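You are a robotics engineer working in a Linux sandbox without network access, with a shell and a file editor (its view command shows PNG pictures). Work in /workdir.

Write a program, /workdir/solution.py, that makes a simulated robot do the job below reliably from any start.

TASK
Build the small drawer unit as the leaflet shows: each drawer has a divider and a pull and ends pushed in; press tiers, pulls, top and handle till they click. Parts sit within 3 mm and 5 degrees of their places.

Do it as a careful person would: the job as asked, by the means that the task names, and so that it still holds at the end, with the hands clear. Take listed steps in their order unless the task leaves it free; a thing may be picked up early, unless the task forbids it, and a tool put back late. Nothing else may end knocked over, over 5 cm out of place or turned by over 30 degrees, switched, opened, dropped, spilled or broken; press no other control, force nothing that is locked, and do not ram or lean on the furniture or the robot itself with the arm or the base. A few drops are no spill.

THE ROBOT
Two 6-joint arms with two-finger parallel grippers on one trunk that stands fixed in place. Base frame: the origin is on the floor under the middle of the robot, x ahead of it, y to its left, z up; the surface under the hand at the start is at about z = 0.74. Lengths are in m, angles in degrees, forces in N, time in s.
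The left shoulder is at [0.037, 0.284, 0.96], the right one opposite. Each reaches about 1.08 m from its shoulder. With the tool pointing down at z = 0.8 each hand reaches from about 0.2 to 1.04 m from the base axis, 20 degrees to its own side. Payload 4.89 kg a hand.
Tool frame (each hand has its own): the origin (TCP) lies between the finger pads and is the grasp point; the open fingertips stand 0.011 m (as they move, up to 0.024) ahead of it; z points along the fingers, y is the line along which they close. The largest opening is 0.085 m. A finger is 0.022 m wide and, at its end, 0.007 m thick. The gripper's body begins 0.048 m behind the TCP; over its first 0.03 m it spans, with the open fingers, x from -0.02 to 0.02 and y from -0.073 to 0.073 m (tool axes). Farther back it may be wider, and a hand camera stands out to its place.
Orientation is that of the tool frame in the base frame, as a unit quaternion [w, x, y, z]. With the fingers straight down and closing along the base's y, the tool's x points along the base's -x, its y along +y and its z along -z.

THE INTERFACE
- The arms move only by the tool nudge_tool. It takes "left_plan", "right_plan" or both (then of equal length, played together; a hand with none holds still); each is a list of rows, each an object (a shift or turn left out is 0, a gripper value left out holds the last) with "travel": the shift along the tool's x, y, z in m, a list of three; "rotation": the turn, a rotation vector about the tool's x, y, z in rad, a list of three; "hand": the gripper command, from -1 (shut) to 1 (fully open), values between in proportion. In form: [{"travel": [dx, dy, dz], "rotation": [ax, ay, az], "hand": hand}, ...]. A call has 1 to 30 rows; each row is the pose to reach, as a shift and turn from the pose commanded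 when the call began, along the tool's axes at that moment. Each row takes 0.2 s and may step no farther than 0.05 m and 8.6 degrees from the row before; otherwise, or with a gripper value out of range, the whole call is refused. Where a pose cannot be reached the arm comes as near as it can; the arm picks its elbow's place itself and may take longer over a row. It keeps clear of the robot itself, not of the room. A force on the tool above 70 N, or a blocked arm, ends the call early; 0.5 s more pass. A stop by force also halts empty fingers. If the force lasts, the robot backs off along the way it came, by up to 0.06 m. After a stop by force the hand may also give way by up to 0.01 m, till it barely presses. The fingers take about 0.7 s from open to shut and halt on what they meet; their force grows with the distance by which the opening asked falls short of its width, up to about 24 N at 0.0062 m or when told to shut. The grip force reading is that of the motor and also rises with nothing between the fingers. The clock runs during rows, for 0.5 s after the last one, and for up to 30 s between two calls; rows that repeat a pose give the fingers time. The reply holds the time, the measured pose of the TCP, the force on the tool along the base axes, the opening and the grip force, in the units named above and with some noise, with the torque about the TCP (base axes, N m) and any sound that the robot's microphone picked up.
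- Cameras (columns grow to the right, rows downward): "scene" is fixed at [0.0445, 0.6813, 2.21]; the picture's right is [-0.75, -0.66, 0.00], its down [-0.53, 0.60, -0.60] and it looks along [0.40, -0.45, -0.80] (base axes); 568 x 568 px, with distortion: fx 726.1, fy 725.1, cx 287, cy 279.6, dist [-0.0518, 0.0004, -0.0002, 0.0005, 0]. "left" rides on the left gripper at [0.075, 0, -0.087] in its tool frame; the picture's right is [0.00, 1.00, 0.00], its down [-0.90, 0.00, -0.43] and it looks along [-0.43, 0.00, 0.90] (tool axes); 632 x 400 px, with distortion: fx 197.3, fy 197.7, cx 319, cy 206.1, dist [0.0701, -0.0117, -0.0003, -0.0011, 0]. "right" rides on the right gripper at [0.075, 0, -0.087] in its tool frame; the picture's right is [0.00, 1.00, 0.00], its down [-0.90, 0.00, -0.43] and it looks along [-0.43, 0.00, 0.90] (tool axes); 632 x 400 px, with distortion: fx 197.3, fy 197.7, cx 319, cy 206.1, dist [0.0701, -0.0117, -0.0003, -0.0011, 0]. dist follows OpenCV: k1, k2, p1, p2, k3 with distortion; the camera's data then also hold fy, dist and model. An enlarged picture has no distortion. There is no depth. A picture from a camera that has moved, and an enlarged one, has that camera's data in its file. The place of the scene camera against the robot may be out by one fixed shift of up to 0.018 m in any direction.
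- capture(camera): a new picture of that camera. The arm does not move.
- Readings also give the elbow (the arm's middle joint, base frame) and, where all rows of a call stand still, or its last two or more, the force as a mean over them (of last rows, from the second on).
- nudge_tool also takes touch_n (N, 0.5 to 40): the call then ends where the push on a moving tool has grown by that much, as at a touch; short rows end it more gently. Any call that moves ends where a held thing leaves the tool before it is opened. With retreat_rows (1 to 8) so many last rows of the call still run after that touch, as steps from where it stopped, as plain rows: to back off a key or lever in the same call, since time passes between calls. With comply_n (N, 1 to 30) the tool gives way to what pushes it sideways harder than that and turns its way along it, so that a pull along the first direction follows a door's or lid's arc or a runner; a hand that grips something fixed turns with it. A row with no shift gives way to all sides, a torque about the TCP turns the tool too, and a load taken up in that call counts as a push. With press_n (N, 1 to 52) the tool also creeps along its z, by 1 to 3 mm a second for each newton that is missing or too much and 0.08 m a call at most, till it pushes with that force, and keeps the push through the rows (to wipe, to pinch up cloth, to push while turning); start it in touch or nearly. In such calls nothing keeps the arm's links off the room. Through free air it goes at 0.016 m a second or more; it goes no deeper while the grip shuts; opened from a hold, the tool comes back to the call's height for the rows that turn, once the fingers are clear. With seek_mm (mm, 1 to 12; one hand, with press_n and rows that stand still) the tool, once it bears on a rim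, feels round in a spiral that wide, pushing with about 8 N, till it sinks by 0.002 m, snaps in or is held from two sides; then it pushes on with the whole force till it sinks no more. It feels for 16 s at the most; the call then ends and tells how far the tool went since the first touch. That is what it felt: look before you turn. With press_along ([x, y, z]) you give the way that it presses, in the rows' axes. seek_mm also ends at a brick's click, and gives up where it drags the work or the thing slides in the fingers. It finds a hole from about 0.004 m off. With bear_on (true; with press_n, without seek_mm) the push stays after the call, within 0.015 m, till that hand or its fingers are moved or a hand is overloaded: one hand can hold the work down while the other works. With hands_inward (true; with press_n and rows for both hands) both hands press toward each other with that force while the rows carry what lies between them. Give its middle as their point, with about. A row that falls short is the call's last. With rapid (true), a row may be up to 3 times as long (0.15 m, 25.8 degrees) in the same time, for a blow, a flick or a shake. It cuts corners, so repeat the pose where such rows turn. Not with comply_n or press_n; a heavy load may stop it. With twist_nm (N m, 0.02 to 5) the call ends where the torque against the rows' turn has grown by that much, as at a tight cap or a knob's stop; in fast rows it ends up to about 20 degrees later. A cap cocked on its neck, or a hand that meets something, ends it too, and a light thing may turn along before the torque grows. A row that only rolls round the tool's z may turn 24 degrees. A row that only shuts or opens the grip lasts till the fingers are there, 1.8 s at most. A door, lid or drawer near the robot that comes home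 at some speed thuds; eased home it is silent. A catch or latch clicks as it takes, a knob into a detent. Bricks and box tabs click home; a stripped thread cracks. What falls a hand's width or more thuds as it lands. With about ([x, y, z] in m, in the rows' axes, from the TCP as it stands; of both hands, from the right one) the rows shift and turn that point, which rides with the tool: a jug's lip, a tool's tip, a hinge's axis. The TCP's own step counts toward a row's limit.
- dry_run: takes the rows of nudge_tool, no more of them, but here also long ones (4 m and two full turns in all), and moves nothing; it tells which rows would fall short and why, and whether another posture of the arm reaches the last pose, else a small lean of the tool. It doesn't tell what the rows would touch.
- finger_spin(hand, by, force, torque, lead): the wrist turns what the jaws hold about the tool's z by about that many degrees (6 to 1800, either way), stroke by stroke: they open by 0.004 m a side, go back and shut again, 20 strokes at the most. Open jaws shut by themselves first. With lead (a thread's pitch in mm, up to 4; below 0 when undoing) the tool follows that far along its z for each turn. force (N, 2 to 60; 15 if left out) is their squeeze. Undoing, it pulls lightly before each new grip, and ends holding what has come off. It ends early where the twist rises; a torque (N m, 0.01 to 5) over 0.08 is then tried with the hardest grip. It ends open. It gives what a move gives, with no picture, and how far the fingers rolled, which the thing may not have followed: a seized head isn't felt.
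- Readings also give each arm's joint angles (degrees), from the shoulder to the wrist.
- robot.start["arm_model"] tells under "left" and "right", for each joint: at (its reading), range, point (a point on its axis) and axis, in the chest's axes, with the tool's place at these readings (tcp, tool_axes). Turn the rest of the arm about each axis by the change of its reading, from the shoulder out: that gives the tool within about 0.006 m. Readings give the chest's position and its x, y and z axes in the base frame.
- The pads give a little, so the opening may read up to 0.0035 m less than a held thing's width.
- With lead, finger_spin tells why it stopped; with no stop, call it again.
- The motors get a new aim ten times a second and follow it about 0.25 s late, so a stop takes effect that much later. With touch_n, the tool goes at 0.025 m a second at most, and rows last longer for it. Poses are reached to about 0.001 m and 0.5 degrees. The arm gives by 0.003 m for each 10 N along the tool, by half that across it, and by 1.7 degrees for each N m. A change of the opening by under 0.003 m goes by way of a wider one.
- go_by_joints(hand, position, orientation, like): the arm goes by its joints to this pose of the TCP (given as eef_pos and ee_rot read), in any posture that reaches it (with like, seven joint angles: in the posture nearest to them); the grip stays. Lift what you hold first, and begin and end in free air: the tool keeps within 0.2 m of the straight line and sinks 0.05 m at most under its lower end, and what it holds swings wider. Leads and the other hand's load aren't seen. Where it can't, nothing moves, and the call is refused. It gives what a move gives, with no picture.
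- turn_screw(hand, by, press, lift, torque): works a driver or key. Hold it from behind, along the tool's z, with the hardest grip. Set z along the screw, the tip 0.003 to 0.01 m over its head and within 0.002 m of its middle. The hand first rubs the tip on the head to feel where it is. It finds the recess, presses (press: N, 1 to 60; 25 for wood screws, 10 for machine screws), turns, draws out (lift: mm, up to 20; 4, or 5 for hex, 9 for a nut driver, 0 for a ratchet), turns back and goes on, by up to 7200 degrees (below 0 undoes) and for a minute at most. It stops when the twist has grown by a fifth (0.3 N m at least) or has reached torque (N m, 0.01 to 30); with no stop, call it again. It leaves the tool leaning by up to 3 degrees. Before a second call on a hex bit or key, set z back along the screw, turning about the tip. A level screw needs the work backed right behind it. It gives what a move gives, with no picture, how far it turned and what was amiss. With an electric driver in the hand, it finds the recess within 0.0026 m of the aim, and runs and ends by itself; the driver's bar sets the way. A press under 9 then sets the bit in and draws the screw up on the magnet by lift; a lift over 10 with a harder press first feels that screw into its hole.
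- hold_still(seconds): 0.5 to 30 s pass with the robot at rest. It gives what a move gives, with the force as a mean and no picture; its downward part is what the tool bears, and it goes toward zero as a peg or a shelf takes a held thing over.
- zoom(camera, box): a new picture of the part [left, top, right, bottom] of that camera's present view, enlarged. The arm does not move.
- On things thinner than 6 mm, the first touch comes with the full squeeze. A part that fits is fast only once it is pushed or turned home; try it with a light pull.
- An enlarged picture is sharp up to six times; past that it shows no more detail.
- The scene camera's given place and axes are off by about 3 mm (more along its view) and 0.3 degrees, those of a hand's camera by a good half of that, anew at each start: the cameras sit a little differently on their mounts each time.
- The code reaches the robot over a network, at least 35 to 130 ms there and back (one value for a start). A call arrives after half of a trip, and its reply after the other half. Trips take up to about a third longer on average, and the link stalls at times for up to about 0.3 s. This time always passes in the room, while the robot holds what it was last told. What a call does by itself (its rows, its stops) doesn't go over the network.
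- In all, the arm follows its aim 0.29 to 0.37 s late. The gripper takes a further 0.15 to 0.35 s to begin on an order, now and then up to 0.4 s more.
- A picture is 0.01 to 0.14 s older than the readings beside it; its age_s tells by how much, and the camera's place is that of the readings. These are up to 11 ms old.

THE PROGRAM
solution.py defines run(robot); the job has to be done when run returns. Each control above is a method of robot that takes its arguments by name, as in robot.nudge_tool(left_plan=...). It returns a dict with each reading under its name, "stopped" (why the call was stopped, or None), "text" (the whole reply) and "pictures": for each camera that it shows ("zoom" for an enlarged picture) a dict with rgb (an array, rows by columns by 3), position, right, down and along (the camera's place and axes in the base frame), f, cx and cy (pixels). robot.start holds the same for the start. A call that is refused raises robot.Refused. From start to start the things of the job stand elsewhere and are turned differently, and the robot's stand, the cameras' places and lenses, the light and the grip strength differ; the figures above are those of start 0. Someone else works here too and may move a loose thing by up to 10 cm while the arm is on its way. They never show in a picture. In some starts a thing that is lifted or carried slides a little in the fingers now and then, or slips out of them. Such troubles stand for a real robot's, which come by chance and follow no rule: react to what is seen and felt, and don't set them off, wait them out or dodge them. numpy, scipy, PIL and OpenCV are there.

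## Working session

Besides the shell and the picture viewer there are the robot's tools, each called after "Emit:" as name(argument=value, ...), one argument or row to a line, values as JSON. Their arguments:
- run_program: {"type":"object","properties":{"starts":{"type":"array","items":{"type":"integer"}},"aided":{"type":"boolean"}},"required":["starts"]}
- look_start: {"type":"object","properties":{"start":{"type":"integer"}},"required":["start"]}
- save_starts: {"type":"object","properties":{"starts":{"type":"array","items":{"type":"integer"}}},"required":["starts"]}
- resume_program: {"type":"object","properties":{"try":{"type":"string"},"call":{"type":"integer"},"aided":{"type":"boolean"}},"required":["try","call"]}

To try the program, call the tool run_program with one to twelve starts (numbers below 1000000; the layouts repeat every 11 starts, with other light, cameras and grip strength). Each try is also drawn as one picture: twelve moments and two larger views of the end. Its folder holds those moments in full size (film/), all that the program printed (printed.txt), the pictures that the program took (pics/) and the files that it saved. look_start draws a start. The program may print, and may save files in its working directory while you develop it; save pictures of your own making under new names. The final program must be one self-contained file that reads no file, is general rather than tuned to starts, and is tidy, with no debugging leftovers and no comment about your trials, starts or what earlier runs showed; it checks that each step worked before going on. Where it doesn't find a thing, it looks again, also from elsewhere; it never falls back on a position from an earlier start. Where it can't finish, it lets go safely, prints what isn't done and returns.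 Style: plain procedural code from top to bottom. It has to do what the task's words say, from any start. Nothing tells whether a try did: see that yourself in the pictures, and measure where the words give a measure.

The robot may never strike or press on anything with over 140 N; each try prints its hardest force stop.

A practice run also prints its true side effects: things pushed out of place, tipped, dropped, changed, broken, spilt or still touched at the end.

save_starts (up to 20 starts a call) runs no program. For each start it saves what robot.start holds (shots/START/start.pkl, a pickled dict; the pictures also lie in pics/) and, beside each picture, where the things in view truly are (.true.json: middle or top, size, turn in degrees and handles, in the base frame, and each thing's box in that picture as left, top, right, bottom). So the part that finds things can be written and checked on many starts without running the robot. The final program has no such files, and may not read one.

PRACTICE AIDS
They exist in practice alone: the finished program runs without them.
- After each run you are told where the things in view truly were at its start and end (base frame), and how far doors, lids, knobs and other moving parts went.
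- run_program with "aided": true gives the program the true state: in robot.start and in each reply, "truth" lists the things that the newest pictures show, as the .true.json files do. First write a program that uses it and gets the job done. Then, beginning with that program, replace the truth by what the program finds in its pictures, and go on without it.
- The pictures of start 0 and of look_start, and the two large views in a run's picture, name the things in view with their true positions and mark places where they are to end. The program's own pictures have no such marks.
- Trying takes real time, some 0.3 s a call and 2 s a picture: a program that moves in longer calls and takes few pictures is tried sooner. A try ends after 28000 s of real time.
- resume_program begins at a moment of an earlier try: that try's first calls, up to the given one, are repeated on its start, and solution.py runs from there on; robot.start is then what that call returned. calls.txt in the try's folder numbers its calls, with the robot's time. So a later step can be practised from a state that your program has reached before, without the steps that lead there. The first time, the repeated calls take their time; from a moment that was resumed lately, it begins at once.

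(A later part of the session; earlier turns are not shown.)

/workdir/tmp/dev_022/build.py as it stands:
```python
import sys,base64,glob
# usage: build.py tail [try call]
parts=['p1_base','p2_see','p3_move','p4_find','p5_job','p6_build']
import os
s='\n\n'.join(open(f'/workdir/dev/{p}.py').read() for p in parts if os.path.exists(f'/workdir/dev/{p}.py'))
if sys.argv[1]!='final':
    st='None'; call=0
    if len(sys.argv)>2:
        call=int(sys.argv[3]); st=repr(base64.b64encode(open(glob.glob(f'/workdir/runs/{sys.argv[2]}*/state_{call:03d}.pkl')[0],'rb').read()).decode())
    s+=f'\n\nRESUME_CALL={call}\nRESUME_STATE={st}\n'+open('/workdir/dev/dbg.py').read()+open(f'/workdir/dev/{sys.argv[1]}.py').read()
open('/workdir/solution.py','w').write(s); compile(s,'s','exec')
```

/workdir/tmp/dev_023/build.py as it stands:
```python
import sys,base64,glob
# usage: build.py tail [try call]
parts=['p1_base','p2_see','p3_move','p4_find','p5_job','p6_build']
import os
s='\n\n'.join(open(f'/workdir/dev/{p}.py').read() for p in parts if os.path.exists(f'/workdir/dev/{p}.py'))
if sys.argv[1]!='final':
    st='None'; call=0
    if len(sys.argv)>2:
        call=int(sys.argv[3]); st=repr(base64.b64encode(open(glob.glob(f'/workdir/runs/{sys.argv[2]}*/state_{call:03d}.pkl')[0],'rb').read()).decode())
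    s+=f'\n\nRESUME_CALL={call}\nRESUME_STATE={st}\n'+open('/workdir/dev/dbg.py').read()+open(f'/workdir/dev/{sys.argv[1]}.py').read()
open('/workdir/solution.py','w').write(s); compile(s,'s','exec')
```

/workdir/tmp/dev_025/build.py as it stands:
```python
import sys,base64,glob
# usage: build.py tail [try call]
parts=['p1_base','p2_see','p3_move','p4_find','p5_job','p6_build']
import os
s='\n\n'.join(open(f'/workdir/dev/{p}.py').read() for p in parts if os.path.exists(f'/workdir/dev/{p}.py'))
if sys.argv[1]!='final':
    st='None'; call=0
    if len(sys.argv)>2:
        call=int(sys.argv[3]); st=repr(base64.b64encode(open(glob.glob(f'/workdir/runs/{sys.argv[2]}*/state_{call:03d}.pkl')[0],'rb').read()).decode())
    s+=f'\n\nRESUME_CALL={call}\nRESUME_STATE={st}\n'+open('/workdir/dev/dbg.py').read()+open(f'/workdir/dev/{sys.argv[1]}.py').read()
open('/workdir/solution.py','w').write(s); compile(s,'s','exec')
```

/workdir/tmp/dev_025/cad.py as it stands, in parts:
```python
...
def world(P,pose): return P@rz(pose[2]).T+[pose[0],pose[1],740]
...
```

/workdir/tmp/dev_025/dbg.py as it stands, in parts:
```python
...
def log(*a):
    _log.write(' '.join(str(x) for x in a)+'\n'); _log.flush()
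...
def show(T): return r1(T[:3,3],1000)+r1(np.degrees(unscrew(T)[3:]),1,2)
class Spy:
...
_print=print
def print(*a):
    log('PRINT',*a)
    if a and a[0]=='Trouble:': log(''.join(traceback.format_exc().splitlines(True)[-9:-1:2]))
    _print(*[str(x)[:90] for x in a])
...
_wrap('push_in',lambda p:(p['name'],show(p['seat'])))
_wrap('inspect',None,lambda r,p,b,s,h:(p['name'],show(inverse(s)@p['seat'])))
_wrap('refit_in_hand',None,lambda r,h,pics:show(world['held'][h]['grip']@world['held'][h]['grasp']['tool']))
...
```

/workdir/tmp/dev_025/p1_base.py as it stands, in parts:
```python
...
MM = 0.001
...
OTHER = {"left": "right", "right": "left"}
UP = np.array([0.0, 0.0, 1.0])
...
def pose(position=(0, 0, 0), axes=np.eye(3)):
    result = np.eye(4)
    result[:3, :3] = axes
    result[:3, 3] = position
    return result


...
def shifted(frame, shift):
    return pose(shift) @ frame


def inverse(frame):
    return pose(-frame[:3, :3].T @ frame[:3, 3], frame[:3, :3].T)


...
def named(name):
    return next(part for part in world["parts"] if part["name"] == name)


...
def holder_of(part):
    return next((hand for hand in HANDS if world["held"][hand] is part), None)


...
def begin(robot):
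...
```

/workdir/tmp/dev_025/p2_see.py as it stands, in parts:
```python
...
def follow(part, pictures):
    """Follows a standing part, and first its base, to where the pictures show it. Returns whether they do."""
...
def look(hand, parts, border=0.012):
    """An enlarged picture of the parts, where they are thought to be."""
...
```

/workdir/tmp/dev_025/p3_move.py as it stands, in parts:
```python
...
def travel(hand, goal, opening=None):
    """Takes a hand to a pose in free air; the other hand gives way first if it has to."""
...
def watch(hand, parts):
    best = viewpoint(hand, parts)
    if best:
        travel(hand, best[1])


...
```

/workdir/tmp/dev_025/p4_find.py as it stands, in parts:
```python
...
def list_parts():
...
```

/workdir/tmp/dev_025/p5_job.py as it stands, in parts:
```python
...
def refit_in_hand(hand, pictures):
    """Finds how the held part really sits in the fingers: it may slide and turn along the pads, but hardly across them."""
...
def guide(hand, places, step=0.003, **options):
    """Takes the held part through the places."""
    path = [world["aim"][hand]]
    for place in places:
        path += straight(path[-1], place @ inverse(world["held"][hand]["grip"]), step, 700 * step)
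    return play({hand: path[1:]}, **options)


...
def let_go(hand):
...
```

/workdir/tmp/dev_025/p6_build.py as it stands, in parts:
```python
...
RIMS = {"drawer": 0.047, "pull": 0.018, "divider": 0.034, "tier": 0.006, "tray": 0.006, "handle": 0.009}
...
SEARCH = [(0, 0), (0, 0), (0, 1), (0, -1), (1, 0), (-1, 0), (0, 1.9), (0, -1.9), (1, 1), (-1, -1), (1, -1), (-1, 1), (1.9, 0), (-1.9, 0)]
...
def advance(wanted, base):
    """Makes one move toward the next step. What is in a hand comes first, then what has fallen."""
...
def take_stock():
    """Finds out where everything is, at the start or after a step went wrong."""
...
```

```bash
cd /workdir && for a in "28 363 442" "38 290 999" "36 319 423"; do set -- $a; echo "## $a"; awk "/== state $2 /,/== state $3 |drawers_out/" runs/025_start$1/log.txt | grep -v "best\|survey" | grep -A1 "touch_n': 3\|fit[0-9]\|inspect" | grep -v "^--" | sed 's/STOP:.*asked.*now.*  */STOP /' | cut -c1-150 | head -64; done
```

```text
## 28 363 442
  fit109 handle ['l'] e0.80 c0.82 [208] [-0.3, -0.9, 0.4, 0.0, 0.0, 0.3]
#366 t894.0 l[12] [940.5, 220.7, 783.1] F[0.4, 1.1, -0.1] o82.4 {'touch_n': 5}  
  fit110 handle ['l', 'r'] e0.77 c0.93 [226, 115] [0.1, -0.0, -0.3, 0.27, -1.23, 0.05]
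<< refit_in_hand [0.4, 0.0, -0.3, 0.27, -1.23, 0.05]
  fit111 grey tier+purple tier+yellow tier+top tray ['l', 'r'] e0.74 c0.75 [235, 1280] [-0.2, -0.6, 0.5, 0.0, 0.0, 0.04]
#373 t906.5 l[8] [745.1, 37.0, 925.9] F[0.1, 0.4, 0.0] o72.7   
#374 t908.0 l[7] [744.7, 38.0, 920.9] F[0.1, 0.0, -0.8] o72.7 {'touch_n': 3} STOP 
<< guide [-0.5, -0.1, 11.2, -0.05, -0.11, 0.12]
#377 t912.1 l[7] [744.6, 37.7, 920.3] F[-0.4, -0.5, -0.4] o72.7 {'touch_n': 3} STOP 
<< guide [-0.2, -0.2, 10.6, -0.05, -0.11, 0.12]
  fit112 handle ['l', 'r'] e0.72 c1.00 [222, 105] [0.1, -0.0, 0.1, 0.1, -0.2, -0.09]
<< refit_in_hand [0.5, -0.0, -0.2, 0.1, -1.42, -0.09]
  fit113 grey tier+purple tier+yellow tier+top tray ['l', 'r'] e0.74 c0.75 [189, 1256] [-0.5, 0.2, 0.1, 0.0, 0.0, 0.07]
#381 t915.8 l[3] [745.3, 38.3, 926.6] F[-0.2, 0.0, -0.2] o72.7   
#382 t917.2 l[7] [746.1, 38.0, 921.5] F[-0.5, -0.6, -0.1] o72.7 {'touch_n': 3} STOP 
<< guide [-0.0, 0.1, 11.7, 0.14, -0.03, -0.36]
#385 t921.4 l[7] [744.6, 37.5, 920.0] F[1.5, 0.6, -0.5] o72.7 {'touch_n': 3} STOP 
<< guide [0.5, 0.6, 10.2, 0.14, -0.03, -0.36]
  fit114 handle ['l', 'r'] e0.73 c1.00 [227, 109] [0.0, -0.1, -0.1, 0.07, -0.12, -0.08]
<< refit_in_hand [0.5, -0.0, -0.3, 0.06, -1.54, -0.08]
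  fit115 grey tier+purple tier+yellow tier+top tray ['l', 'r'] e0.77 c0.75 [268, 1235] [0.1, -0.6, 0.5, 0.0, 0.0, -0.09]
#389 t924.9 l[3] [744.4, 37.3, 926.1] F[-0.1, 0.0, -0.2] o72.7   
#390 t926.5 l[7] [744.5, 37.0, 920.4] F[0.0, 0.8, -0.6] o72.7 {'touch_n': 3} STOP 
<< guide [0.0, -0.2, 10.6, -0.19, -0.15, 0.18]
#393 t930.6 l[7] [744.9, 38.0, 920.2] F[-0.1, -0.4, -1.4] o72.7 {'touch_n': 3} STOP 
<< guide [1.1, 0.2, 10.4, -0.19, -0.27, 0.18]
  fit116 handle ['l', 'r'] e0.73 c1.00 [229, 115] [-0.0, -0.1, 0.1, 0.02, 0.17, -0.15]
<< refit_in_hand [0.5, -0.1, -0.2, 0.02, -1.38, -0.15]
  fit117 grey tier+purple tier+yellow tier+top tray ['l', 'r'] e0.76 c0.76 [221, 1246] [-0.0, -0.4, 0.7, 0.0, 0.0, 0.11]
#397 t934.0 l[3] [746.9, 37.8, 925.5] F[-0.1, -0.1, -0.4] o72.7   
#398 t935.5 l[7] [746.0, 37.5, 921.6] F[-0.2, 1.0, -1.2] o72.7 {'touch_n': 3} STOP 
<< guide [0.4, 0.0, 11.8, 0.1, 0.11, 0.28]
#401 t939.8 l[7] [743.0, 37.8, 920.9] F[0.2, -0.1, -0.6] o72.7 {'touch_n': 3} STOP 
<< guide [0.1, 0.8, 11.1, 0.1, 0.12, 0.16]
  fit118 handle ['l', 'r'] e0.73 c0.99 [229, 111] [-0.0, -0.1, -0.1, 0.09, -0.17, -0.07]
<< refit_in_hand [0.5, -0.0, -0.3, 0.09, -1.55, -0.07]
  fit119 grey tier+purple tier+yellow tier+top tray ['l', 'r'] e0.76 c0.75 [227, 1258] [-0.0, -0.5, 0.7, 0.0, 0.0, 0.06]
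#405 t943.5 l[3] [745.0, 36.4, 926.7] F[-0.0, -0.1, -0.2] o72.7   
#406 t944.9 l[7] [744.8, 36.5, 921.3] F[0.4, 0.9, 0.5] o72.7 {'touch_n': 3} STOP 
<< guide [0.6, -0.0, 11.5, -0.19, -0.17, 0.0]
#409 t949.1 l[7] [743.3, 39.0, 921.1] F[0.4, 0.6, 1.2] o72.7 {'touch_n': 3} STOP 
<< guide [0.0, 0.5, 11.3, -0.07, -0.06, 0.01]
  fit120 handle ['l', 'r'] e0.73 c1.00 [223, 104] [0.0, -0.0, -0.0, 0.23, -0.08, 0.03]
<< refit_in_hand [0.6, 0.0, -0.3, 0.23, -1.64, 0.02]
  fit121 grey tier+purple tier+yellow tier+top tray ['l', 'r'] e0.74 c0.76 [174, 1254] [-0.3, 0.2, 0.1, 0.0, 0.0, 0.02]
#413 t952.7 l[3] [743.1, 37.3, 925.6] F[-0.2, -0.0, -0.2] o72.7   
#414 t954.4 l[7] [743.3, 37.3, 919.9] F[-0.2, -0.5, 0.0] o72.7 {'touch_n': 3} STOP 
<< guide [0.1, 0.3, 10.1, 0.01, -0.18, -0.13]
#417 t958.3 l[7] [744.6, 39.0, 922.1] F[-0.9, -0.3, 0.5] o72.7 {'touch_n': 3} STOP 
<< guide [0.2, -0.5, 12.3, -0.22, 0.17, -0.22]
  fit122 handle ['l', 'r'] e0.72 c1.00 [232, 100] [-0.0, -0.1, 0.1, 0.1, 0.41, -0.07]
<< refit_in_hand [0.5, -0.0, -0.2, 0.1, -1.22, -0.07]
  fit123 grey tier+purple tier+yellow tier+top tray ['l', 'r'] e0.73 c0.75 [136, 1264] [0.4, -0.8, 0.3, 0.0, 0.0, -0.11]
#421 t961.9 l[3] [742.4, 36.8, 926.1] F[-0.1, 0.1, -0.4] o72.7   
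#422 t963.5 l[7] [742.8, 36.5, 920.1] F[-0.2, -0.4, -0.6] o72.7 {'touch_n': 3} STOP 
<< guide [-0.5, -0.2, 10.2, 0.06, 0.16, 0.11]
#425 t967.6 l[7] [742.8, 40.0, 922.1] F[-0.1, -1.0, 0.2] o72.7 {'touch_n': 3} STOP 
<< guide [-0.1, -0.2, 12.2, 0.17, 0.05, 0.11]
## 38 290 999
  fit100 handle ['l'] e0.72 c0.82 [198] [0.0, -0.3, 0.7, 0.0, 0.0, -0.1]
#293 t697.6 l[12] [939.6, 221.4, 780.6] F[0.0, 0.1, -0.1] o82.2 {'touch_n': 5}  
  fit101 handle ['l', 'r'] e0.71 c0.99 [207, 121] [-0.8, -0.0, -1.7, 0.37, -2.05, 0.05]
<< refit_in_hand [-0.3, 0.1, -1.7, 0.37, -2.05, 0.05]
  fit102 grey tier+purple tier+yellow tier+top tray ['l', 'r'] e0.77 c0.79 [249, 1332] [-0.2, -0.2, 0.5, 0.0, 0.0, 0.14]
#300 t712.5 l[8] [743.9, -61.3, 921.9] F[0.0, -1.1, -0.2] o72.8   
#301 t714.0 l[7] [743.3, -62.7, 917.8] F[-0.8, 0.2, 0.7] o72.8 {'touch_n': 3} STOP 
<< guide [0.7, 0.2, 11.2, 0.14, 0.08, 0.09]
#304 t718.1 l[7] [743.7, -62.7, 918.0] F[-1.1, 0.5, 0.1] o72.8 {'touch_n': 3} STOP 
<< guide [0.8, 0.4, 11.4, -0.32, -0.03, 0.09]
  fit103 handle ['l', 'r'] e0.73 c1.00 [214, 116] [-0.4, -0.1, 0.0, 0.11, 0.81, -0.27]
<< refit_in_hand [-0.9, -0.1, -1.7, 0.11, -1.23, -0.27]
  fit104 grey tier+purple tier+yellow tier+top tray ['l', 'r'] e0.72 c0.77 [140, 1299] [-0.2, 0.1, 0.3, 0.0, 0.0, -0.0]
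#308 t722.1 l[3] [744.2, -61.7, 922.4] F[0.2, -0.3, -0.5] o72.8   
#309 t723.7 l[7] [743.7, -62.5, 918.6] F[-1.4, 0.5, 0.1] o72.8 {'touch_n': 3} STOP 
<< guide [1.0, -0.3, 12.0, -0.45, -0.12, -0.15]
#312 t727.9 l[7] [741.8, -62.5, 917.3] F[-0.8, 0.0, -0.1] o72.8 {'touch_n': 3} STOP 
<< guide [0.9, 0.1, 10.7, 0.02, 0.1, -0.14]
  fit105 handle ['l', 'r'] e0.71 c1.00 [206, 101] [-0.0, -0.1, -0.1, 0.01, -0.07, -0.25]
<< refit_in_hand [-0.9, -0.1, -1.8, 0.01, -1.3, -0.25]
  fit106 grey tier+purple tier+yellow tier+top tray ['l', 'r'] e0.77 c0.74 [289, 1289] [0.2, -1.2, 0.5, 0.0, 0.0, -0.27]
#316 t731.7 l[3] [742.1, -63.5, 923.3] F[-0.0, 0.1, -0.3] o72.8   
#317 t733.1 l[7] [740.8, -63.1, 917.8] F[-1.0, 0.8, -0.1] o72.8 {'touch_n': 3} STOP 
<< guide [0.2, -0.6, 11.3, 0.2, 0.21, 0.0]
#320 t737.4 l[7] [741.2, -60.6, 918.4] F[0.1, 0.1, 0.6] o72.8 {'touch_n': 3} STOP 
<< guide [-0.2, -0.2, 11.9, 0.2, 0.09, 0.11]
  fit107 handle ['l', 'r'] e0.67 c1.00 [206, 87] [-0.1, -0.1, 0.2, 0.66, -0.11, -0.08]
<< refit_in_hand [-0.9, 0.1, -1.6, 0.66, -1.4, -0.09]
  fit108 grey tier+purple tier+yellow tier+top tray ['l', 'r'] e0.78 c0.74 [288, 1283] [-0.7, -0.0, 0.6, 0.0, 0.0, -0.01]
#324 t741.3 l[3] [743.4, -62.3, 922.0] F[0.2, -0.4, -0.3] o72.8   
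#325 t742.8 l[7] [743.5, -62.4, 919.2] F[-1.1, -0.7, 1.1] o72.8 {'touch_n': 3} STOP 
<< guide [1.1, 0.2, 12.5, 0.07, -0.09, -0.2]
#328 t747.2 l[7] [739.9, -61.5, 918.6] F[0.5, -1.0, 0.3] o72.8 {'touch_n': 3} STOP 
<< guide [0.2, 0.4, 11.9, 0.07, -0.09, -0.2]
  fit109 handle ['l', 'r'] e0.68 c1.00 [216, 93] [0.2, -0.1, 0.3, -0.24, -0.4, -0.32]
<< refit_in_hand [-0.6, -0.2, -1.3, -0.25, -1.81, -0.31]
  fit110 grey tier+purple tier+yellow tier+top tray ['l', 'r'] e0.71 c0.74 [155, 1267] [-0.5, -0.3, 0.4, 0.0, 0.0, -0.04]
#332 t751.1 l[3] [742.3, -62.2, 922.4] F[0.4, 0.1, 0.0] o72.8   
#333 t752.7 l[7] [741.9, -61.7, 917.8] F[1.0, -0.3, 0.1] o72.8 {'touch_n': 3} STOP 
<< guide [0.1, -0.4, 10.8, 0.13, 0.11, 0.23]
#336 t756.7 l[7] [740.1, -59.2, 919.7] F[0.6, -0.6, 0.7] o72.8 {'touch_n': 3} STOP 
<< guide [-0.4, -0.2, 12.7, 0.13, 0.23, 0.12]
  fit111 handle ['l', 'r'] e0.69 c1.00 [213, 95] [-0.1, -0.2, -0.4, -0.14, 0.63, -0.38]
<< refit_in_hand [-0.9, -0.2, -1.7, -0.15, -1.18, -0.37]
  fit112 grey tier+purple tier+yellow tier+top tray ['l', 'r'] e0.77 c0.74 [280, 1283] [0.4, 0.3, 0.5, 0.0, 0.0, -0.01]
#340 t760.6 l[3] [740.9, -62.1, 922.0] F[0.3, 0.1, -0.2] o72.8   
#341 t762.3 l[7] [741.2, -62.1, 917.1] F[1.0, -0.6, -0.6] o72.8 {'touch_n': 3} STOP 
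<< guide [0.0, 0.6, 10.5, -0.15, 0.25, -0.16]
#344 t766.5 l[7] [741.7, -60.8, 918.0] F[-0.4, -0.1, 0.3] o72.8 {'touch_n': 3} STOP 
<< guide [0.8, -0.9, 11.4, -0.15, 0.14, -0.27]
  fit113 handle ['l', 'r'] e0.68 c1.00 [219, 81] [-0.1, -0.1, 0.8, -0.15, 0.41, -0.07]
<< refit_in_hand [-1.0, -0.2, -0.9, -0.15, -0.77, -0.07]
  fit114 grey tier+purple tier+yellow tier+top tray ['l', 'r'] e0.77 c0.75 [275, 1272] [0.1, -0.0, 0.4, 0.0, 0.0, -0.02]
#348 t770.3 l[3] [740.9, -62.6, 924.1] F[-0.2, 0.1, -0.1] o72.8   
#349 t771.9 l[7] [741.8, -62.1, 918.3] F[-0.1, -0.1, -0.5] o72.8 {'touch_n': 3} STOP 
<< guide [-0.7, 0.4, 10.9, -0.34, -0.2, 0.01]
#352 t776.0 l[7] [740.8, -58.8, 919.7] F[-0.2, 0.0, 0.7] o72.8 {'touch_n': 3} STOP 
<< guide [-0.3, -0.3, 12.3, 0.12, -0.08, 0.01]
  fit115 handle ['l', 'r'] e0.71 c0.96 [204, 120] [-0.2, -0.1, -0.3, 0.22, -0.67, -0.14]
<< refit_in_hand [-1.1, -0.0, -1.2, 0.22, -1.43, -0.14]
  fit116 grey tier+purple tier+yellow tier+top tray ['l', 'r'] e0.73 c0.79 [68, 1339] [-0.8, 0.6, -0.2, 0.0, 0.0, 0.11]
#374 t812.7 l[8] [741.0, -60.9, 921.4] F[0.6, -0.1, 0.4] o72.8   
#375 t814.7 l[7] [741.3, -61.4, 911.8] F[-0.8, -0.2, 1.3] o72.8 {'touch_n': 3} STOP 
<< guide [0.4, -0.2, 4.7, 0.1, 0.12, 0.12]
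## 36 319 423
  fit95 top tray ['l'] e0.85 c0.96 [547] [0.2, 0.2, -0.2, 0.0, 0.0, 0.09]
#322 t773.6 l[14] [828.0, 128.8, 768.8] F[0.3, 0.0, -0.2] o13.8 {'touch_n': 5}  
  fit96 top tray ['l', 'r'] e0.84 c0.75 [348, 635] [-0.4, 0.1, 0.4, -0.45, -0.18, -0.01]
<< refit_in_hand [-0.4, 0.0, 0.4, -0.45, -0.18, -0.01]
  fit97 grey tier+purple tier+yellow tier ['l', 'r'] e0.78 c0.79 [193, 958] [-0.6, 0.1, -0.1, 0.0, 0.0, -0.09]
#329 t785.5 l[8] [684.0, 77.1, 913.4] F[0.0, 0.5, -1.2] o2.8   
#330 t787.2 l[6] [684.7, 75.7, 906.3] F[-0.6, -1.1, 0.2] o2.8 {'touch_n': 3} STOP 
<< guide [-0.8, -1.0, 6.9, 0.05, -0.11, 0.23]
#333 t791.8 l[6] [684.5, 76.0, 905.0] F[0.1, 0.3, -0.5] o2.8 {'touch_n': 3} STOP 
<< guide [-0.5, -0.8, 5.6, 0.17, -0.11, 0.23]
  fit98 top tray ['l', 'r'] e0.81 c0.76 [346, 667] [0.0, 0.1, 0.1, -0.26, -0.07, 0.06]
<< refit_in_hand [-0.3, 0.0, 0.5, -0.26, -0.25, 0.06]
  fit99 grey tier+purple tier+yellow tier ['l', 'r'] e0.81 c0.71 [219, 819] [0.3, 0.9, 0.1, 0.0, 0.0, -0.03]
#337 t795.5 l[3] [683.9, 76.8, 913.4] F[0.2, 0.4, -0.7] o2.8   
#338 t797.3 l[6] [683.6, 76.4, 905.2] F[0.2, 0.2, -1.4] o2.8 {'touch_n': 3} STOP 
<< guide [0.1, -0.0, 6.0, -0.14, 0.08, 0.19]
#341 t801.9 l[6] [685.7, 76.2, 906.2] F[-0.5, 0.7, -1.3] o2.8 {'touch_n': 3} STOP 
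<< guide [-0.3, 0.3, 7.0, -0.14, 0.08, -0.38]
  fit100 top tray ['l', 'r'] e0.82 c0.76 [342, 672] [-0.0, 0.0, -0.1, -0.45, 0.02, 0.03]
<< refit_in_hand [-0.4, -0.1, 0.5, -0.45, -0.23, 0.03]
  fit101 grey tier+purple tier+yellow tier ['l', 'r'] e0.79 c0.72 [211, 882] [-0.2, 0.2, 0.1, 0.0, 0.0, -0.2]
#345 t805.9 l[3] [685.3, 77.5, 913.5] F[0.2, -0.2, -0.6] o2.8   
#346 t807.6 l[6] [685.3, 76.7, 905.1] F[-0.7, 0.4, -0.6] o2.8 {'touch_n': 3} STOP 
<< guide [-1.0, -0.1, 5.7, -0.12, -0.11, -0.15]
#349 t812.2 l[6] [685.8, 75.9, 905.7] F[-0.8, 0.1, -0.2] o2.8 {'touch_n': 3} STOP 
<< guide [0.2, -0.6, 6.3, -0.12, -0.11, -0.15]
  fit102 top tray ['l', 'r'] e0.81 c0.75 [344, 658] [-0.0, 0.1, -0.1, -0.38, 0.0, 0.03]
<< refit_in_hand [-0.4, -0.0, 0.4, -0.38, -0.23, 0.03]
  fit103 grey tier+purple tier+yellow tier ['l', 'r'] e0.79 c0.73 [201, 888] [-0.1, 0.5, 0.0, 0.0, 0.0, -0.21]
#353 t816.2 l[3] [684.5, 77.3, 911.8] F[-0.2, -0.1, -0.8] o2.8   
#354 t817.9 l[6] [684.8, 77.4, 905.6] F[0.1, 0.0, -0.7] o2.8 {'touch_n': 3} STOP 
<< guide [0.4, -1.0, 6.5, -0.12, 0.08, -0.05]
#357 t822.3 l[6] [687.1, 77.1, 906.4] F[0.2, 0.2, -1.0] o2.8 {'touch_n': 3} STOP 
<< guide [0.2, 0.5, 7.2, -0.12, -0.03, -0.05]
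  fit104 top tray ['l', 'r'] e0.82 c0.75 [345, 669] [-0.0, 0.1, 0.1, -0.29, 0.04, 0.04]
<< refit_in_hand [-0.4, 0.0, 0.5, -0.29, -0.19, 0.04]
  fit105 grey tier+purple tier+yellow tier ['l', 'r'] e0.78 c0.76 [205, 890] [-0.2, 0.5, 0.0, 0.0, 0.0, -0.23]
#361 t826.0 l[3] [684.2, 78.2, 913.5] F[0.2, -0.1, -0.6] o2.8   
#362 t827.7 l[6] [684.7, 77.2, 906.2] F[1.2, -0.2, -0.9] o2.8 {'touch_n': 3} STOP 
<< guide [-0.9, 0.7, 7.0, -0.08, 0.06, -0.05]
#365 t832.0 l[6] [688.3, 76.8, 907.3] F[0.0, 0.1, -0.1] o2.8 {'touch_n': 3} STOP 
<< guide [0.7, -0.8, 8.1, -0.08, 0.06, -0.17]
  fit106 top tray ['l', 'r'] e0.82 c0.75 [343, 676] [0.1, 0.1, -0.1, -0.52, -0.01, 0.05]
<< refit_in_hand [-0.3, -0.1, 0.4, -0.52, -0.2, 0.05]
  fit107 grey tier+purple tier+yellow tier ['l', 'r'] e0.77 c0.72 [228, 953] [-0.1, -0.1, 0.0, 0.0, 0.0, 0.04]
#369 t835.8 l[3] [686.9, 78.4, 912.5] F[-0.1, -0.0, -0.8] o2.8   
#370 t837.4 l[6] [687.5, 77.7, 906.3] F[-0.4, 0.2, 0.3] o2.8 {'touch_n': 3} STOP 
<< guide [-0.7, 0.1, 7.2, 0.14, 0.17, -0.21]
#373 t841.7 l[6] [686.3, 76.4, 906.1] F[-0.2, 0.6, -0.5] o2.8 {'touch_n': 3} STOP 
<< guide [0.0, -0.8, 6.9, 0.02, 0.05, -0.21]
  fit108 top tray ['l', 'r'] e0.83 c0.71 [348, 671] [-0.1, 0.1, 0.1, -0.55, -0.05, 0.02]
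<< refit_in_hand [-0.4, -0.0, 0.5, -0.55, -0.25, 0.02]
  fit109 grey tier+purple tier+yellow tier ['l', 'r'] e0.79 c0.76 [210, 875] [0.4, 0.5, 0.0, 0.0, 0.0, 0.01]
#377 t845.5 l[3] [688.3, 79.1, 912.5] F[0.2, 0.1, -0.3] o2.8   
#378 t847.0 l[6] [688.3, 78.1, 907.4] F[-0.5, 0.2, 0.8] o2.8 {'touch_n': 3} STOP 
<< guide [-0.5, -1.8, 8.2, -0.14, 0.02, 0.15]
#381 t851.4 l[6] [686.5, 74.5, 906.1] F[-0.1, 0.5, -1.2] o2.8 {'touch_n': 3} STOP 
<< guide [-0.4, -0.0, 6.8, -0.03, 0.03, 0.15]
  fit110 top tray ['l', 'r'] e0.85 c0.77 [347, 628] [-0.1, 0.2, 0.6, -0.53, 1.91, -0.01]
<< refit_in_hand [-0.9, 0.0, 1.1, -0.53, 1.66, -0.01]
  fit111 grey tier+purple tier+yellow tier ['l', 'r'] e0.80 c0.78 [212, 929] [-0.7, 0.7, -0.3, 0.0, 0.0, 0.02]
#403 t886.8 l[8] [684.9, 75.0, 914.3] F[-0.2, 0.2, -1.8] o2.8   
#404 t888.7 l[6] [685.4, 75.1, 905.3] F[-0.5, 0.2, -1.1] o2.8 {'touch_n': 3} STOP 
<< guide [-0.2, 1.1, 5.6, -0.07, 0.26, -0.3]
```

```bash
cd /workdir && for f in runs/*/log.txt; do grep -H -B6 "seek_mm" $f | grep "seek_mm" | sed 's/runs\///; s/\/log.txt//' | cut -c1-300; done | head -40
```

```text
020_start11:#75 t194.5 r[2] [669.7, -8.6, 788.5] F[-0.6, 0.1, 4.0] o23.8 {'press_n': 8, 'seek_mm': 4, 'press_along': [0.07209698298716084, 0.007016820761946312, 0.9973729439234572]} STOP:stopped in row 2 (right hand): it sank and bears again, or is held from two sides; the commanded pose is now t he
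020_start11:#93 t231.8 l[2] [747.9, -9.8, 783.9] F[-0.4, 0.2, 5.0] o2.7 {'press_n': 8, 'seek_mm': 4, 'press_along': [0.015384723081984852, 0.02414913500934544, 0.9995899807290942]} STOP:stopped in row 2 (left hand): it sank and bears again, or is held from two sides; the commanded pose is now th 
020_start11:#110 t263.1 l[2] [801.9, -9.4, 824.4] F[-0.6, 0.2, 5.3] o2.7 {'press_n': 8, 'seek_mm': 4, 'press_along': [-0.0013843419324573172, -0.004253050503474359, 0.9999899975293899]} STOP:stopped in row 2 (left hand): it sank and bears again, or is held from two sides; the commanded pose is now t
020_start11:#145 t338.5 r[2] [667.9, -14.2, 843.3] F[-0.6, -0.3, 4.8] o24.1 {'press_n': 8, 'seek_mm': 4, 'press_along': [-0.058043014842022046, 0.009529719072448685, 0.9982685975640269]} STOP:stopped in row 2 (right hand): it sank and bears again, or is held from two sides; the commanded pose is now
020_start11:#167 t393.3 l[2] [748.9, -12.9, 859.3] F[-0.2, 0.2, 7.8] o2.7 {'press_n': 8, 'seek_mm': 4, 'press_along': [0.007053742274341763, 0.012739146569202595, 0.9998939738115316]}  
020_start11:#188 t430.5 l[2] [803.5, -2.0, 870.4] F[-0.2, 0.6, 3.4] o2.9 {'press_n': 8, 'seek_mm': 4, 'press_along': [0.4183902349834496, 0.0029314232789378336, 0.9082626371419523]} STOP:stopped in row 2 (left hand): it sank and bears again, or is held from two sides; the commanded pose is now th he
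020_start11:#223 t522.9 r[2] [668.6, -22.2, 887.4] F[0.0, -0.2, 7.9] o24.1 {'press_n': 8, 'seek_mm': 4, 'press_along': [0.3428537117466926, -0.01654824570181937, 0.9392430398494885]}  heard: pop
020_start11:#229 t532.2 r[2] [673.1, -18.7, 885.5] F[-0.7, -0.3, 5.4] o24.1 {'press_n': 8, 'seek_mm': 4, 'press_along': [0.36661245139607657, -0.013886835280154441, 0.9302701039414635]} STOP:stopped in row 2 (right hand): it sank and bears again, or is held from two sides; the commanded pose is now 
020_start11:#262 t605.9 r[2] [663.6, -11.2, 875.3] F[-0.3, 0.1, 3.1] o24.1 {'press_n': 8, 'seek_mm': 4, 'press_along': [0.00847030150477703, -0.002856729045243197, 0.999960045747619]} STOP:stopped in row 2 (right hand): it sank and bears again, or is held from two sides; the commanded pose is now t 
020_start11:#280 t646.7 l[2] [746.0, -11.2, 870.8] F[-0.0, 0.4, 5.5] o2.8 {'press_n': 8, 'seek_mm': 4, 'press_along': [0.007053742274341763, 0.012739146569202595, 0.9998939738115316]} STOP:stopped in row 2 (left hand): it sank and bears again, or is held from two sides; the commanded pose is now th 
020_start11:#297 t681.3 l[2] [722.6, 38.1, 900.0] F[-0.9, 0.2, 6.0] o2.9 {'press_n': 8, 'seek_mm': 4, 'press_along': [-0.001993978066241272, 0.0020059779342427243, 0.9999960000439999]} STOP:stopped in row 2 (left hand): it sank and bears again, or is held from two sides; the commanded pose is now th
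020_start11:#315 t718.0 l[2] [741.3, -14.1, 929.4] F[0.0, -0.5, 6.4] o12.1 {'press_n': 8, 'seek_mm': 4, 'press_along': [0.11992008259597636, -0.013041049120818604, 0.9926978920235515]} STOP:stopped in row 2 (left hand): it sank and bears again, or is held from two sides; the commanded pose is now th
020_start11:#321 t726.2 l[2] [746.5, -8.2, 927.5] F[-1.4, 0.2, 4.5] o12.1 {'press_n': 8, 'seek_mm': 4, 'press_along': [0.07350238735706119, -0.00015605602411265795, 0.9972950289153806]} STOP:stopped in row 2 (left hand): it sank and bears again, or is held from two sides; the commanded pose is now t
020_start11:#327 t736.9 l[2] [746.1, -11.2, 926.1] F[-0.4, 0.1, 6.5] o12.1 {'press_n': 8, 'seek_mm': 4, 'press_along': [0.009816004842082978, -0.009969816883768039, 0.999902119609837]} STOP:stopped in row 2 (left hand): it sank and bears again, or is held from two sides; the commanded pose is now th
020_start13:#63 t169.5 r[2] [717.9, -40.5, 788.3] F[-0.5, -0.4, 3.4] o23.8 {'press_n': 8, 'seek_mm': 4, 'press_along': [0.014122824564912984, 0.0029285857171434298, 0.9998959791958393]} STOP:stopped in row 2 (right hand): it sank and bears again, or is held from two sides; the commanded pose is now 
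020_start13:#81 t203.3 l[2] [798.8, -42.4, 809.1] F[0.0, 1.2, 6.0] o2.9 {'press_n': 8, 'seek_mm': 4, 'press_along': [-0.014029711624818229, -0.01987842516787048, 0.9997039638835936]} STOP:stopped in row 2 (left hand): it sank and bears again, or is held from two sides; the commanded pose is now th 
020_start13:#87 t225.9 l[2] [802.4, -45.3, 796.3] F[-0.1, -0.1, 6.8] o2.9 {'press_n': 8, 'seek_mm': 4, 'press_along': [-0.08619900137376096, 0.0038113368273920353, 0.9962706489070899]} STOP:stopped in row 2 (left hand): it sank and bears again, or is held from two sides; the commanded pose is now th
020_start13:#93 t240.3 l[2] [803.6, -42.1, 777.6] F[-0.1, 0.1, 4.8] o2.9 {'press_n': 8, 'seek_mm': 4, 'press_along': [0.2909299942515807, -0.000925745420009505, 0.956743895428757]} STOP:stopped in row 2 (left hand): it sank and bears again, or is held from two sides; the commanded pose is now th 
020_start13:#151 t358.9 r[2] [723.6, -53.8, 831.8] F[-0.6, -0.3, 6.1] o23.9 {'press_n': 8, 'seek_mm': 4, 'press_along': [-0.015557126982523489, 0.012728558440246491, 0.9997979593898374]} STOP:stopped in row 2 (right hand): it sank and bears again, or is held from two sides; the commanded pose is now
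020_start13:#169 t395.6 l[2] [803.9, -50.4, 846.6] F[0.0, 1.4, 5.9] o2.8 {'press_n': 8, 'seek_mm': 4, 'press_along': [0.07072207666443578, -0.005104026298440485, 0.9974830007512983]} STOP:stopped in row 2 (left hand): it sank and bears again, or is held from two sides; the commanded pose is now th 
020_start13:#175 t409.6 l[2] [805.6, -55.5, 848.5] F[-0.5, -0.9, 6.3] o2.8 {'press_n': 8, 'seek_mm': 4, 'press_along': [-0.08484213452084463, 0.007696560743141033, 0.9963646798048769]} STOP:stopped in row 2 (left hand): it sank and bears again, or is held from two sides; the commanded pose is now th
020_start13:#181 t421.9 l[2] [806.3, -50.9, 825.8] F[0.0, 0.5, 4.0] o2.8 {'press_n': 8, 'seek_mm': 4, 'press_along': [0.02827830330180189, 0.00035997840129592396, 0.99960002399856]} STOP:stopped in row 2 (left hand): it sank and bears again, or is held from two sides; the commanded pose is now th 
020_start13:#261 t602.6 l[2] [801.5, -49.5, 890.9] F[-0.1, 0.1, 5.6] o2.8 {'press_n': 8, 'seek_mm': 4, 'press_along': [-0.1608614174126461, 0.005606977304948926, 0.986961076331532]} STOP:stopped in row 2 (left hand): it sank and bears again, or is held from two sides; the commanded pose is now th 
020_start13:#267 t614.3 l[2] [804.8, -50.0, 893.3] F[0.2, 1.4, 5.7] o2.8 {'press_n': 8, 'seek_mm': 4, 'press_along': [-0.0468495042362, 0.008835117443511505, 0.9988628858119523]} STOP:stopped in row 2 (left hand): it sank and bears again, or is held from two sides; the commanded pose is now th 
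020_start13:#273 t638.4 l[2] [807.9, -58.6, 887.5] F[-0.2, 0.2, 6.9] o2.8 {'press_n': 8, 'seek_mm': 4, 'press_along': [0.09631274225749778, -0.011735225351282727, 0.9952819400374924]}  
020_start13:#279 t653.3 l[2] [804.4, -63.5, 882.5] F[-0.1, 0.3, 7.0] o2.8 {'press_n': 8, 'seek_mm': 4, 'press_along': [0.16474871101191932, 0.008445731628735464, 0.9862994128747955]} STOP:stopped in row 2 (left hand): it sank and bears again, or is held from two sides; the commanded pose is now th 
020_start13:#285 t677.7 l[2] [802.1, -62.3, 883.3] F[-0.2, 0.0, 7.0] o2.8 {'press_n': 8, 'seek_mm': 4, 'press_along': [0.1633823389642287, 0.013250028763087202, 0.9864738455997478]}  
020_start13:#291 t699.2 l[2] [799.4, -63.6, 882.5] F[-0.3, 0.5, 7.6] o2.8 {'press_n': 8, 'seek_mm': 4, 'press_along': [0.21352039898095082, 0.024012446157968617, 0.9766434567683981]}  
020_start13:#297 t722.2 l[2] [795.5, -61.9, 879.9] F[-0.3, 0.1, 7.5] o3.1 {'press_n': 8, 'seek_mm': 4, 'press_along': [0.24643232439577228, 0.03701004138333727, 0.9684530790542721]}  
021_start18:#272 t582.5 l[2] [742.0, 9.3, 913.5] F[-1.4, 0.4, 4.6] o72.9 {'press_n': 8, 'seek_mm': 4} STOP:stopped in row 2 (left hand): it sank and bears again, or is held from two sides; the commanded pose is now th heard: snap
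021_start20:#295 t729.6 r[2] [799.8, -41.1, 901.2] F[-0.2, 0.0, 7.0] o3.0 {'press_n': 8, 'seek_mm': 4}  heard: pop
```

```bash
cd /workdir && cat > tmp/att.py <<'E'
import re,glob,ast,collections,sys
# attempts until success per kind
res=collections.defaultdict(list)
for d in sorted(sum((glob.glob(f'/workdir/runs/{a}*') for a in sys.argv[1:]),[])):
    kind=None;n=0
    for l in open(d+'/log.txt').read().split('\n'):
        if l.startswith('>> advance'): kind=l[11:].split()[-1]; n=0
        if "'touch_n': 3" in l and 'STOP' in l: n+=1
        if l.startswith('<< inspect') and kind and n: res[kind].append(n); n=0
        if 'does not go onto' in l: res[kind].append(-n); n=0
for k,v in res.items(): print(k,sorted(v))
E
python tmp/att.py 019 02
```

```text
drawer [-10, 1, 1, 1, 1, 1, 1, 1, 1, 1, 1, 1, 1, 1, 1, 1, 1, 1, 1, 1, 1, 1, 1, 1, 1, 1, 1, 1, 1, 1, 1, 1, 1, 1, 1, 1, 1, 1, 1, 1, 1, 1, 1, 1, 1, 1, 1, 1, 1, 1, 1, 1, 1, 1, 1, 1, 1, 1, 1, 1, 1, 1, 1, 1, 1, 1, 1, 1, 1, 1, 1, 1, 1, 1, 1, 1, 1, 1, 1, 1, 1, 1, 1, 1, 1, 1, 1, 1, 1, 1, 1, 1, 1, 3]
pull [-14, -14, -14, -14, -14, -14, -14, 1, 1, 1, 1, 1, 1, 1, 1, 1, 1, 1, 1, 1, 1, 1, 1, 1, 1, 1, 1, 1, 1, 1, 1, 1, 1, 1, 1, 1, 1, 1, 1, 1, 1, 1, 1, 1, 1, 1, 1, 1, 1, 1, 1, 1, 1, 1, 1, 1, 1, 1, 1, 1, 1, 1, 1, 1, 1, 1, 1, 1, 1, 1, 1, 1, 1, 1, 1, 1, 1, 1, 1, 1, 1, 1, 1, 1, 1, 1, 1, 1, 1, 1, 2, 2, 2, 2, 2, 2, 2, 3]
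divider [-12, -12, -12, -12, -12, -12, -12, -12, -12, -12, 1, 1, 1, 1, 1, 1, 1, 1, 1, 1, 1, 1, 1, 1, 1, 1, 1, 1, 1, 1, 1, 1, 1, 1, 1, 1, 1, 1, 1, 1, 1, 1, 1, 1, 1, 1, 1, 1, 1, 1, 1, 1, 1, 1, 1, 1, 1, 1, 1, 1, 1, 1, 1, 1, 1, 1, 1, 1, 1, 1, 1, 1, 1, 1, 1, 1, 1, 2, 2, 2, 3, 3, 3, 3, 3, 5, 6, 8, 10, 12, 12]
tier [1, 1, 1, 1, 1, 1, 1, 1, 1, 1, 1, 1, 1, 1, 1, 1, 1, 1, 1, 1, 1, 1, 1, 1, 1, 1, 1, 1, 1, 1, 1, 1, 1, 1, 1, 1, 1, 1, 1, 1, 1, 1, 1, 1, 1, 1, 1, 1, 1, 1, 2, 2, 2, 2, 2, 2, 2, 2, 2, 2, 2, 5]
tray [-14, 1, 1, 1, 1, 1, 1, 1, 1, 1, 1, 1, 1, 1, 1, 1, 1, 1, 1, 2, 2, 2, 2, 3, 3]
handle [-14, -14, -14, 1, 1, 1, 1, 1, 1, 1, 1, 1, 1, 2, 2, 2, 2, 2, 2, 2, 3, 3, 3, 5, 6, 14]
```

```bash
cd /workdir && cat dev/e6.py dev/e7.py | cut -c1-220; awk '/#271 /,/#274 /' runs/021_start18/log.txt | cut -c1-250;  awk '/#293 /,/#297 /' runs/021_start20/log.txt | cut -c1-250; grep -h "seek" -i runs/021_start18/calls.txt | head -3
```

```text
def best(kind,places,way=np.eye(4)):
    P=[(plan_move(c,places,steepest=35,on_the_way=way),c) for c in world['parts'] if c['kind']==kind and not c['placed']]; P.sort(key=lambda t:t[0]['cost'] if t[0] else 99); return P[0]
def see(part,base,hand):
    pics=[look(hand,[part]),look(OTHER[hand],[part,base])]
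    refit_in_hand(hand,pics); follow_unit(base,pics)
def hover(part,base,plan,start):
    hand=plan['hand']; rel=inverse(base['pose'])@plan['place']
    travel(hand,base['pose']@rel@start@inverse(part['grip']))
    watch(OTHER[hand],[part,base]); see(part,base,hand)
    return rel
def through(hand,part,frames,step=.003,**o):
    path=[]; last=world['aim'][hand]
    for f in frames:
        path+=straight(last,f@inverse(part['grip']),step,2); last=path[-1]
    return play({hand:path},**o)
def trials(hand,part,base,rel,top,low,offs):
    for x,y in offs:
        seat=base['pose']@rel
        through(hand,part,[seat@pose((x*MM,y*MM,top*MM))]); a=show(inverse(seat)@part['pose'])[:3]
        through(hand,part,[seat@pose((x*MM,y*MM,low*MM))],.002,touch_n=3)
        r=inverse(seat)@part['pose']
        log('TRIAL',(x,y),a,'->',show(r),r1(seat[:3,:3].T@force_on(hand)))
        through(hand,part,[shifted(world['aim'][hand]@part['grip'],(top*MM-r[2,3])*UP)])
        if r[2,3]<(low+3)*MM: see(part,base,hand)
def after(part,base,hand):
    pics=[look(hand,[part]),look(OTHER[hand],[part,base])]
    follow_unit(base,pics)
    r=fit([part],pics,pose(centre_of(part)),(1,1,2,1.5,1.5,1)); apply_move([part],r['move']); part['placed']=True; part['base']=base
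    log('RESULT',part['name'],show(inverse(base['pose'])@part['pose']))
def seatit(h,part,base,rel,top):
    for i in range(8):
        seat=base['pose']@rel
        through(h,part,[seat@pose(top*MM*UP)]); through(h,part,[seat@pose(-2*MM*UP)],.002,touch_n=3)
        r=inverse(seat)@part['pose']; log('SEAT',show(r))
        if r[2,3]<.003: return
        through(h,part,[shifted(part['pose'],.003*UP)])
def rolled(x,z,roll,y=-.02):
    return pose((x,y,z),turn((0,1,0),roll))@pose((-.045,0,0))
def press(h,part,spot,yaw):
    tool=part['pose']@pose(np.array(spot)*MM+tip_ahead(0)*UP,tool_axes(yaw))
    travel(h,shifted(tool,.06*UP),0); go(h,shifted(tool,.004*UP),.015); c=world['clicks']
    go(h,shifted(tool,-.003*UP),.001,touch_n=2)
    for i in range(24):
        go(h,shifted(world['aim'][h],-.0012*UP)); log('PRESS',r1((tool_at(h)[2,3]-tool[2,3])*1000),r1(force_on(h)),world['clicks']-c)
        if force_on(h)[2]>35 or (world['clicks']>c and force_on(h)[2]>15): break
    go(h,shifted(tool,.07*UP),.015)
def run(robot):
    robot=Spy(robot)
    try:
        load_state(robot); t=named('grey tier'); u=named('purple tier'); u['base']=t
        press('left',u,(0,0,3),90); u['placed']=False; after(u,t,'left')
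        t=u; u=named('top tray'); q=t['pose']@pose((0,0,.044)); p=plan_move(u,[q,q@pose(axes=turn(UP,180))],steepest=35); pick_up(u,p); h=p['hand']; log(show(p['grasp']['tool']))
        rel=hover(u,t,p,pose(.018*UP)); seatit(h,u,t,rel,10)
        let_go(h,p['grasp']['opening']); after(u,t,h); press(h,u,(0,0,3),90); u['placed']=False; after(u,t,h); save_state('tray')
        t=u; u=named('handle'); q=t['pose']@pose((0,0,.0043)); p=plan_move(u,[q,q@pose(axes=turn(UP,180))],steepest=35); pick_up(u,p); h=p['hand']; log(show(p['grasp']['tool']))
        rel=hover(u,t,p,pose(.02*UP)); trials(h,u,t,rel,13,5,[(0,2),(0,-2),(2,0),(-2,0),(0,1.2),(0,-1.2)]); seatit(h,u,t,rel,13)
        let_go(h,p['grasp']['opening']); after(u,t,h); press(h,u,(0,0,40.4),0); u['placed']=False; after(u,t,h); save_state('handle')
    except Exception: log(traceback.format_exc()); print('failed')
def insert(part, base, seat):
    hand, entry = holder_of(part), seat @ way_in(part["kind"])
    gate = pose((RIMS[part["kind"]] + 0.005) * UP)
    travel(hand, shifted(base["pose"] @ entry @ gate, 0.022 * UP) @ inverse(part["grip"]))
    watch(OTHER[hand], [part, base])
    for attempt, (x, y) in enumerate([(2,-1.8),(-2,1.5),(0,2),(1,1),(0,0),(0,0),(0,0)]):
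        pictures = [look(hand, [part]), look(OTHER[hand], [part, base])]
        refit_in_hand(hand, pictures); follow(base, pictures)
        aim = base["pose"] @ entry @ pose((x * MM, y * MM, 0))
        clicks = world["clicks"]
        guide(hand, [shifted(aim @ gate, 0.022 * UP * (attempt == 0)), aim @ gate], 0.004)
        guide(hand, [aim @ step for step in descent(part["kind"])], 0.0025, touch_n=3)
        height = part["pose"][2, 3] - aim[2, 3]
        if height < 0.0035 or world["clicks"] > clicks: break
        if part['kind']!='drawer':
            play({hand:[world['aim'][hand]]*2},press_n=8,seek_mm=4,press_along=(tool_at(hand)[:3,:3].T@-UP).tolist())
            log('SEEK',world['reply']['text'][:900].replace('\n',' | '))
            log('REL',show(inverse(base['pose']@entry)@part['pose']))
            height = part["pose"][2, 3] - aim[2, 3]
            if height < 0.0035 or world["clicks"] > clicks: break
        guide(hand, [shifted(part["pose"], (gate[2, 3] - height + 0.002) * UP)], 0.004)
    if part["kind"] == "drawer":
        guide(hand, [base["pose"] @ place @ pose((0, MM, MM)) for place in (entry, seat)], touch_n=4)
    let_go(hand)
_run=run
def run(robot):
    robot=Spy(robot)
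    try:
        if RESUME_STATE: load_state(robot); work(robot)
        else: _run(robot)
    except Exception: log(traceback.format_exc()); _print('CRASH')
    log('== end real %.0f'%(time.time()-_t0))
#271 t580.5 l[7] [743.1, 9.3, 920.6] F[0.3, -0.2, -0.4] o72.9 {'touch_n': 3} STOP:stopped in row 5 (left hand): the force on the tool changed by as much as was asked; the commanded pose now li 
<< guide [-0.1, -0.2, 10.2, 0.05, 0.02, 0.25]
#272 t582.5 l[2] [742.0, 9.3, 913.5] F[-1.4, 0.4, 4.6] o72.9 {'press_n': 8, 'seek_mm': 4} STOP:stopped in row 2 (left hand): it sank and bears again, or is held from two sides; the commanded pose is now th heard: snap
#273 t583.4 l[1] [742.0, 9.3, 913.5] F[-0.7, -0.2, -0.1] o72.9   
#274 t584.7 l[1] [742.0, 9.3, 913.5] F[-0.5, -0.2, 0.0] o82.4   
#293 t710.3 r[3] [800.2, -39.6, 911.9] F[0.2, 0.2, -0.5] o3.0   
<< guide [0.3, 0.7, -0.8, -0.08, -0.15, -0.21]
#294 t712.1 r[6] [801.2, -40.2, 905.8] F[0.2, 0.1, -0.5] o3.0 {'touch_n': 3} STOP:stopped in row 6 (right hand): the force on the tool changed by as much as was asked; the commanded pose now l 
<< guide [-0.3, -0.3, 6.1, -0.08, -0.15, -0.21]
#295 t729.6 r[2] [799.8, -41.1, 901.2] F[-0.2, 0.0, 7.0] o3.0 {'press_n': 8, 'seek_mm': 4}  heard: pop
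#296 t731.0 r[3] [799.7, -41.4, 901.1] F[3.0, 4.0, 15.7] o3.0   
#297 t733.4 r[1] [799.6, -41.5, 901.3] F[-0.1, 0.2, 0.4] o14.0   
```

```bash
cd /workdir && cat > dev/e8.py <<'E'
def insert(part, base, seat):
    hand, kind = holder_of(part), part["kind"]
    gate = pose((RIMS[kind] + 0.005) * UP)
    travel(hand, shifted(base["pose"] @ seat @ gate, 0.022 * UP) @ inverse(part["grip"]))
    watch(OTHER[hand], [part, base])
    low={'handle':4.0,'tray':2.0}[kind]
    offs=[(x,y) for x in (0,-1,1,-2,2) for y in (0,-1,1,-2,2)]
    for attempt, (x, y) in enumerate(offs+[(0,0)]):
        pictures = [look(hand, [part]), look(OTHER[hand], [part, base])]
        refit_in_hand(hand, pictures); follow(base, pictures)
        zero=base['pose']@seat; aim = zero @ pose((x * MM, y * MM, 0)); clicks = world["clicks"]
        guide(hand, [shifted(aim @ gate, 0.022 * UP * (attempt == 0)), aim @ gate], 0.004)
        s=guide(hand, [aim @ pose(low*MM*UP)], 0.0025, touch_n=3); a=show(inverse(zero)@part['pose'])[:3]; b=None
        if s:
            guide(hand, [aim @ pose((low-1)*MM*UP)], 0.001, touch_n=9); b=show(inverse(zero)@part['pose'])[:3]
        log('TRIAL',kind,(x,y),a,b,world['clicks']-clicks)
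        if world['clicks']>clicks or attempt==25: break
        guide(hand, [shifted(part["pose"], (zero[2,3]+gate[2, 3] - part['pose'][2,3] + 0.002) * UP)], 0.004)
    if world['clicks']==clicks:
        for x,y in SEARCH:
            aim = zero @ pose((x * MM, y * MM, 0)); guide(hand,[aim@gate],.004); guide(hand,[aim@pose(-.002*UP)],.0025,touch_n=6)
            if part["pose"][2, 3] - aim[2, 3]<.0035: break
    let_go(hand)
def run(robot):
    robot=Spy(robot)
    try:
        begin(robot); list_parts(); take_stock(); grey=named('grey tier')
        while not grey['placed']:
            try: advance('grey tier',None)
            except RuntimeError as e: print('Trouble:',e); take_stock()
        for n,b in (('top tray','grey tier'),('handle','top tray')):
            for i in range(4):
                try:
                    if not named(n)['placed']: advance(n,named(b))
                except RuntimeError as e: print('Trouble:',e); take_stock()
    except Exception: log(traceback.format_exc()); _print('CRASH')
    log('== end real %.0f'%(time.time()-_t0))
E
sed -i "s/show(inverse(s)@p\['seat'\])))/show(inverse(s)@p['seat']) if r[0]<9 else [99]*6))/" dev/dbg.py; grep -n "'inspect'" dev/dbg.py; python dev/build.py e8
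```

```text
97:_wrap('inspect',None,lambda r,p,b,s,h:(p['name'],show(inverse(s)@p['seat']) if r[0]<9 else [99]*6))
```

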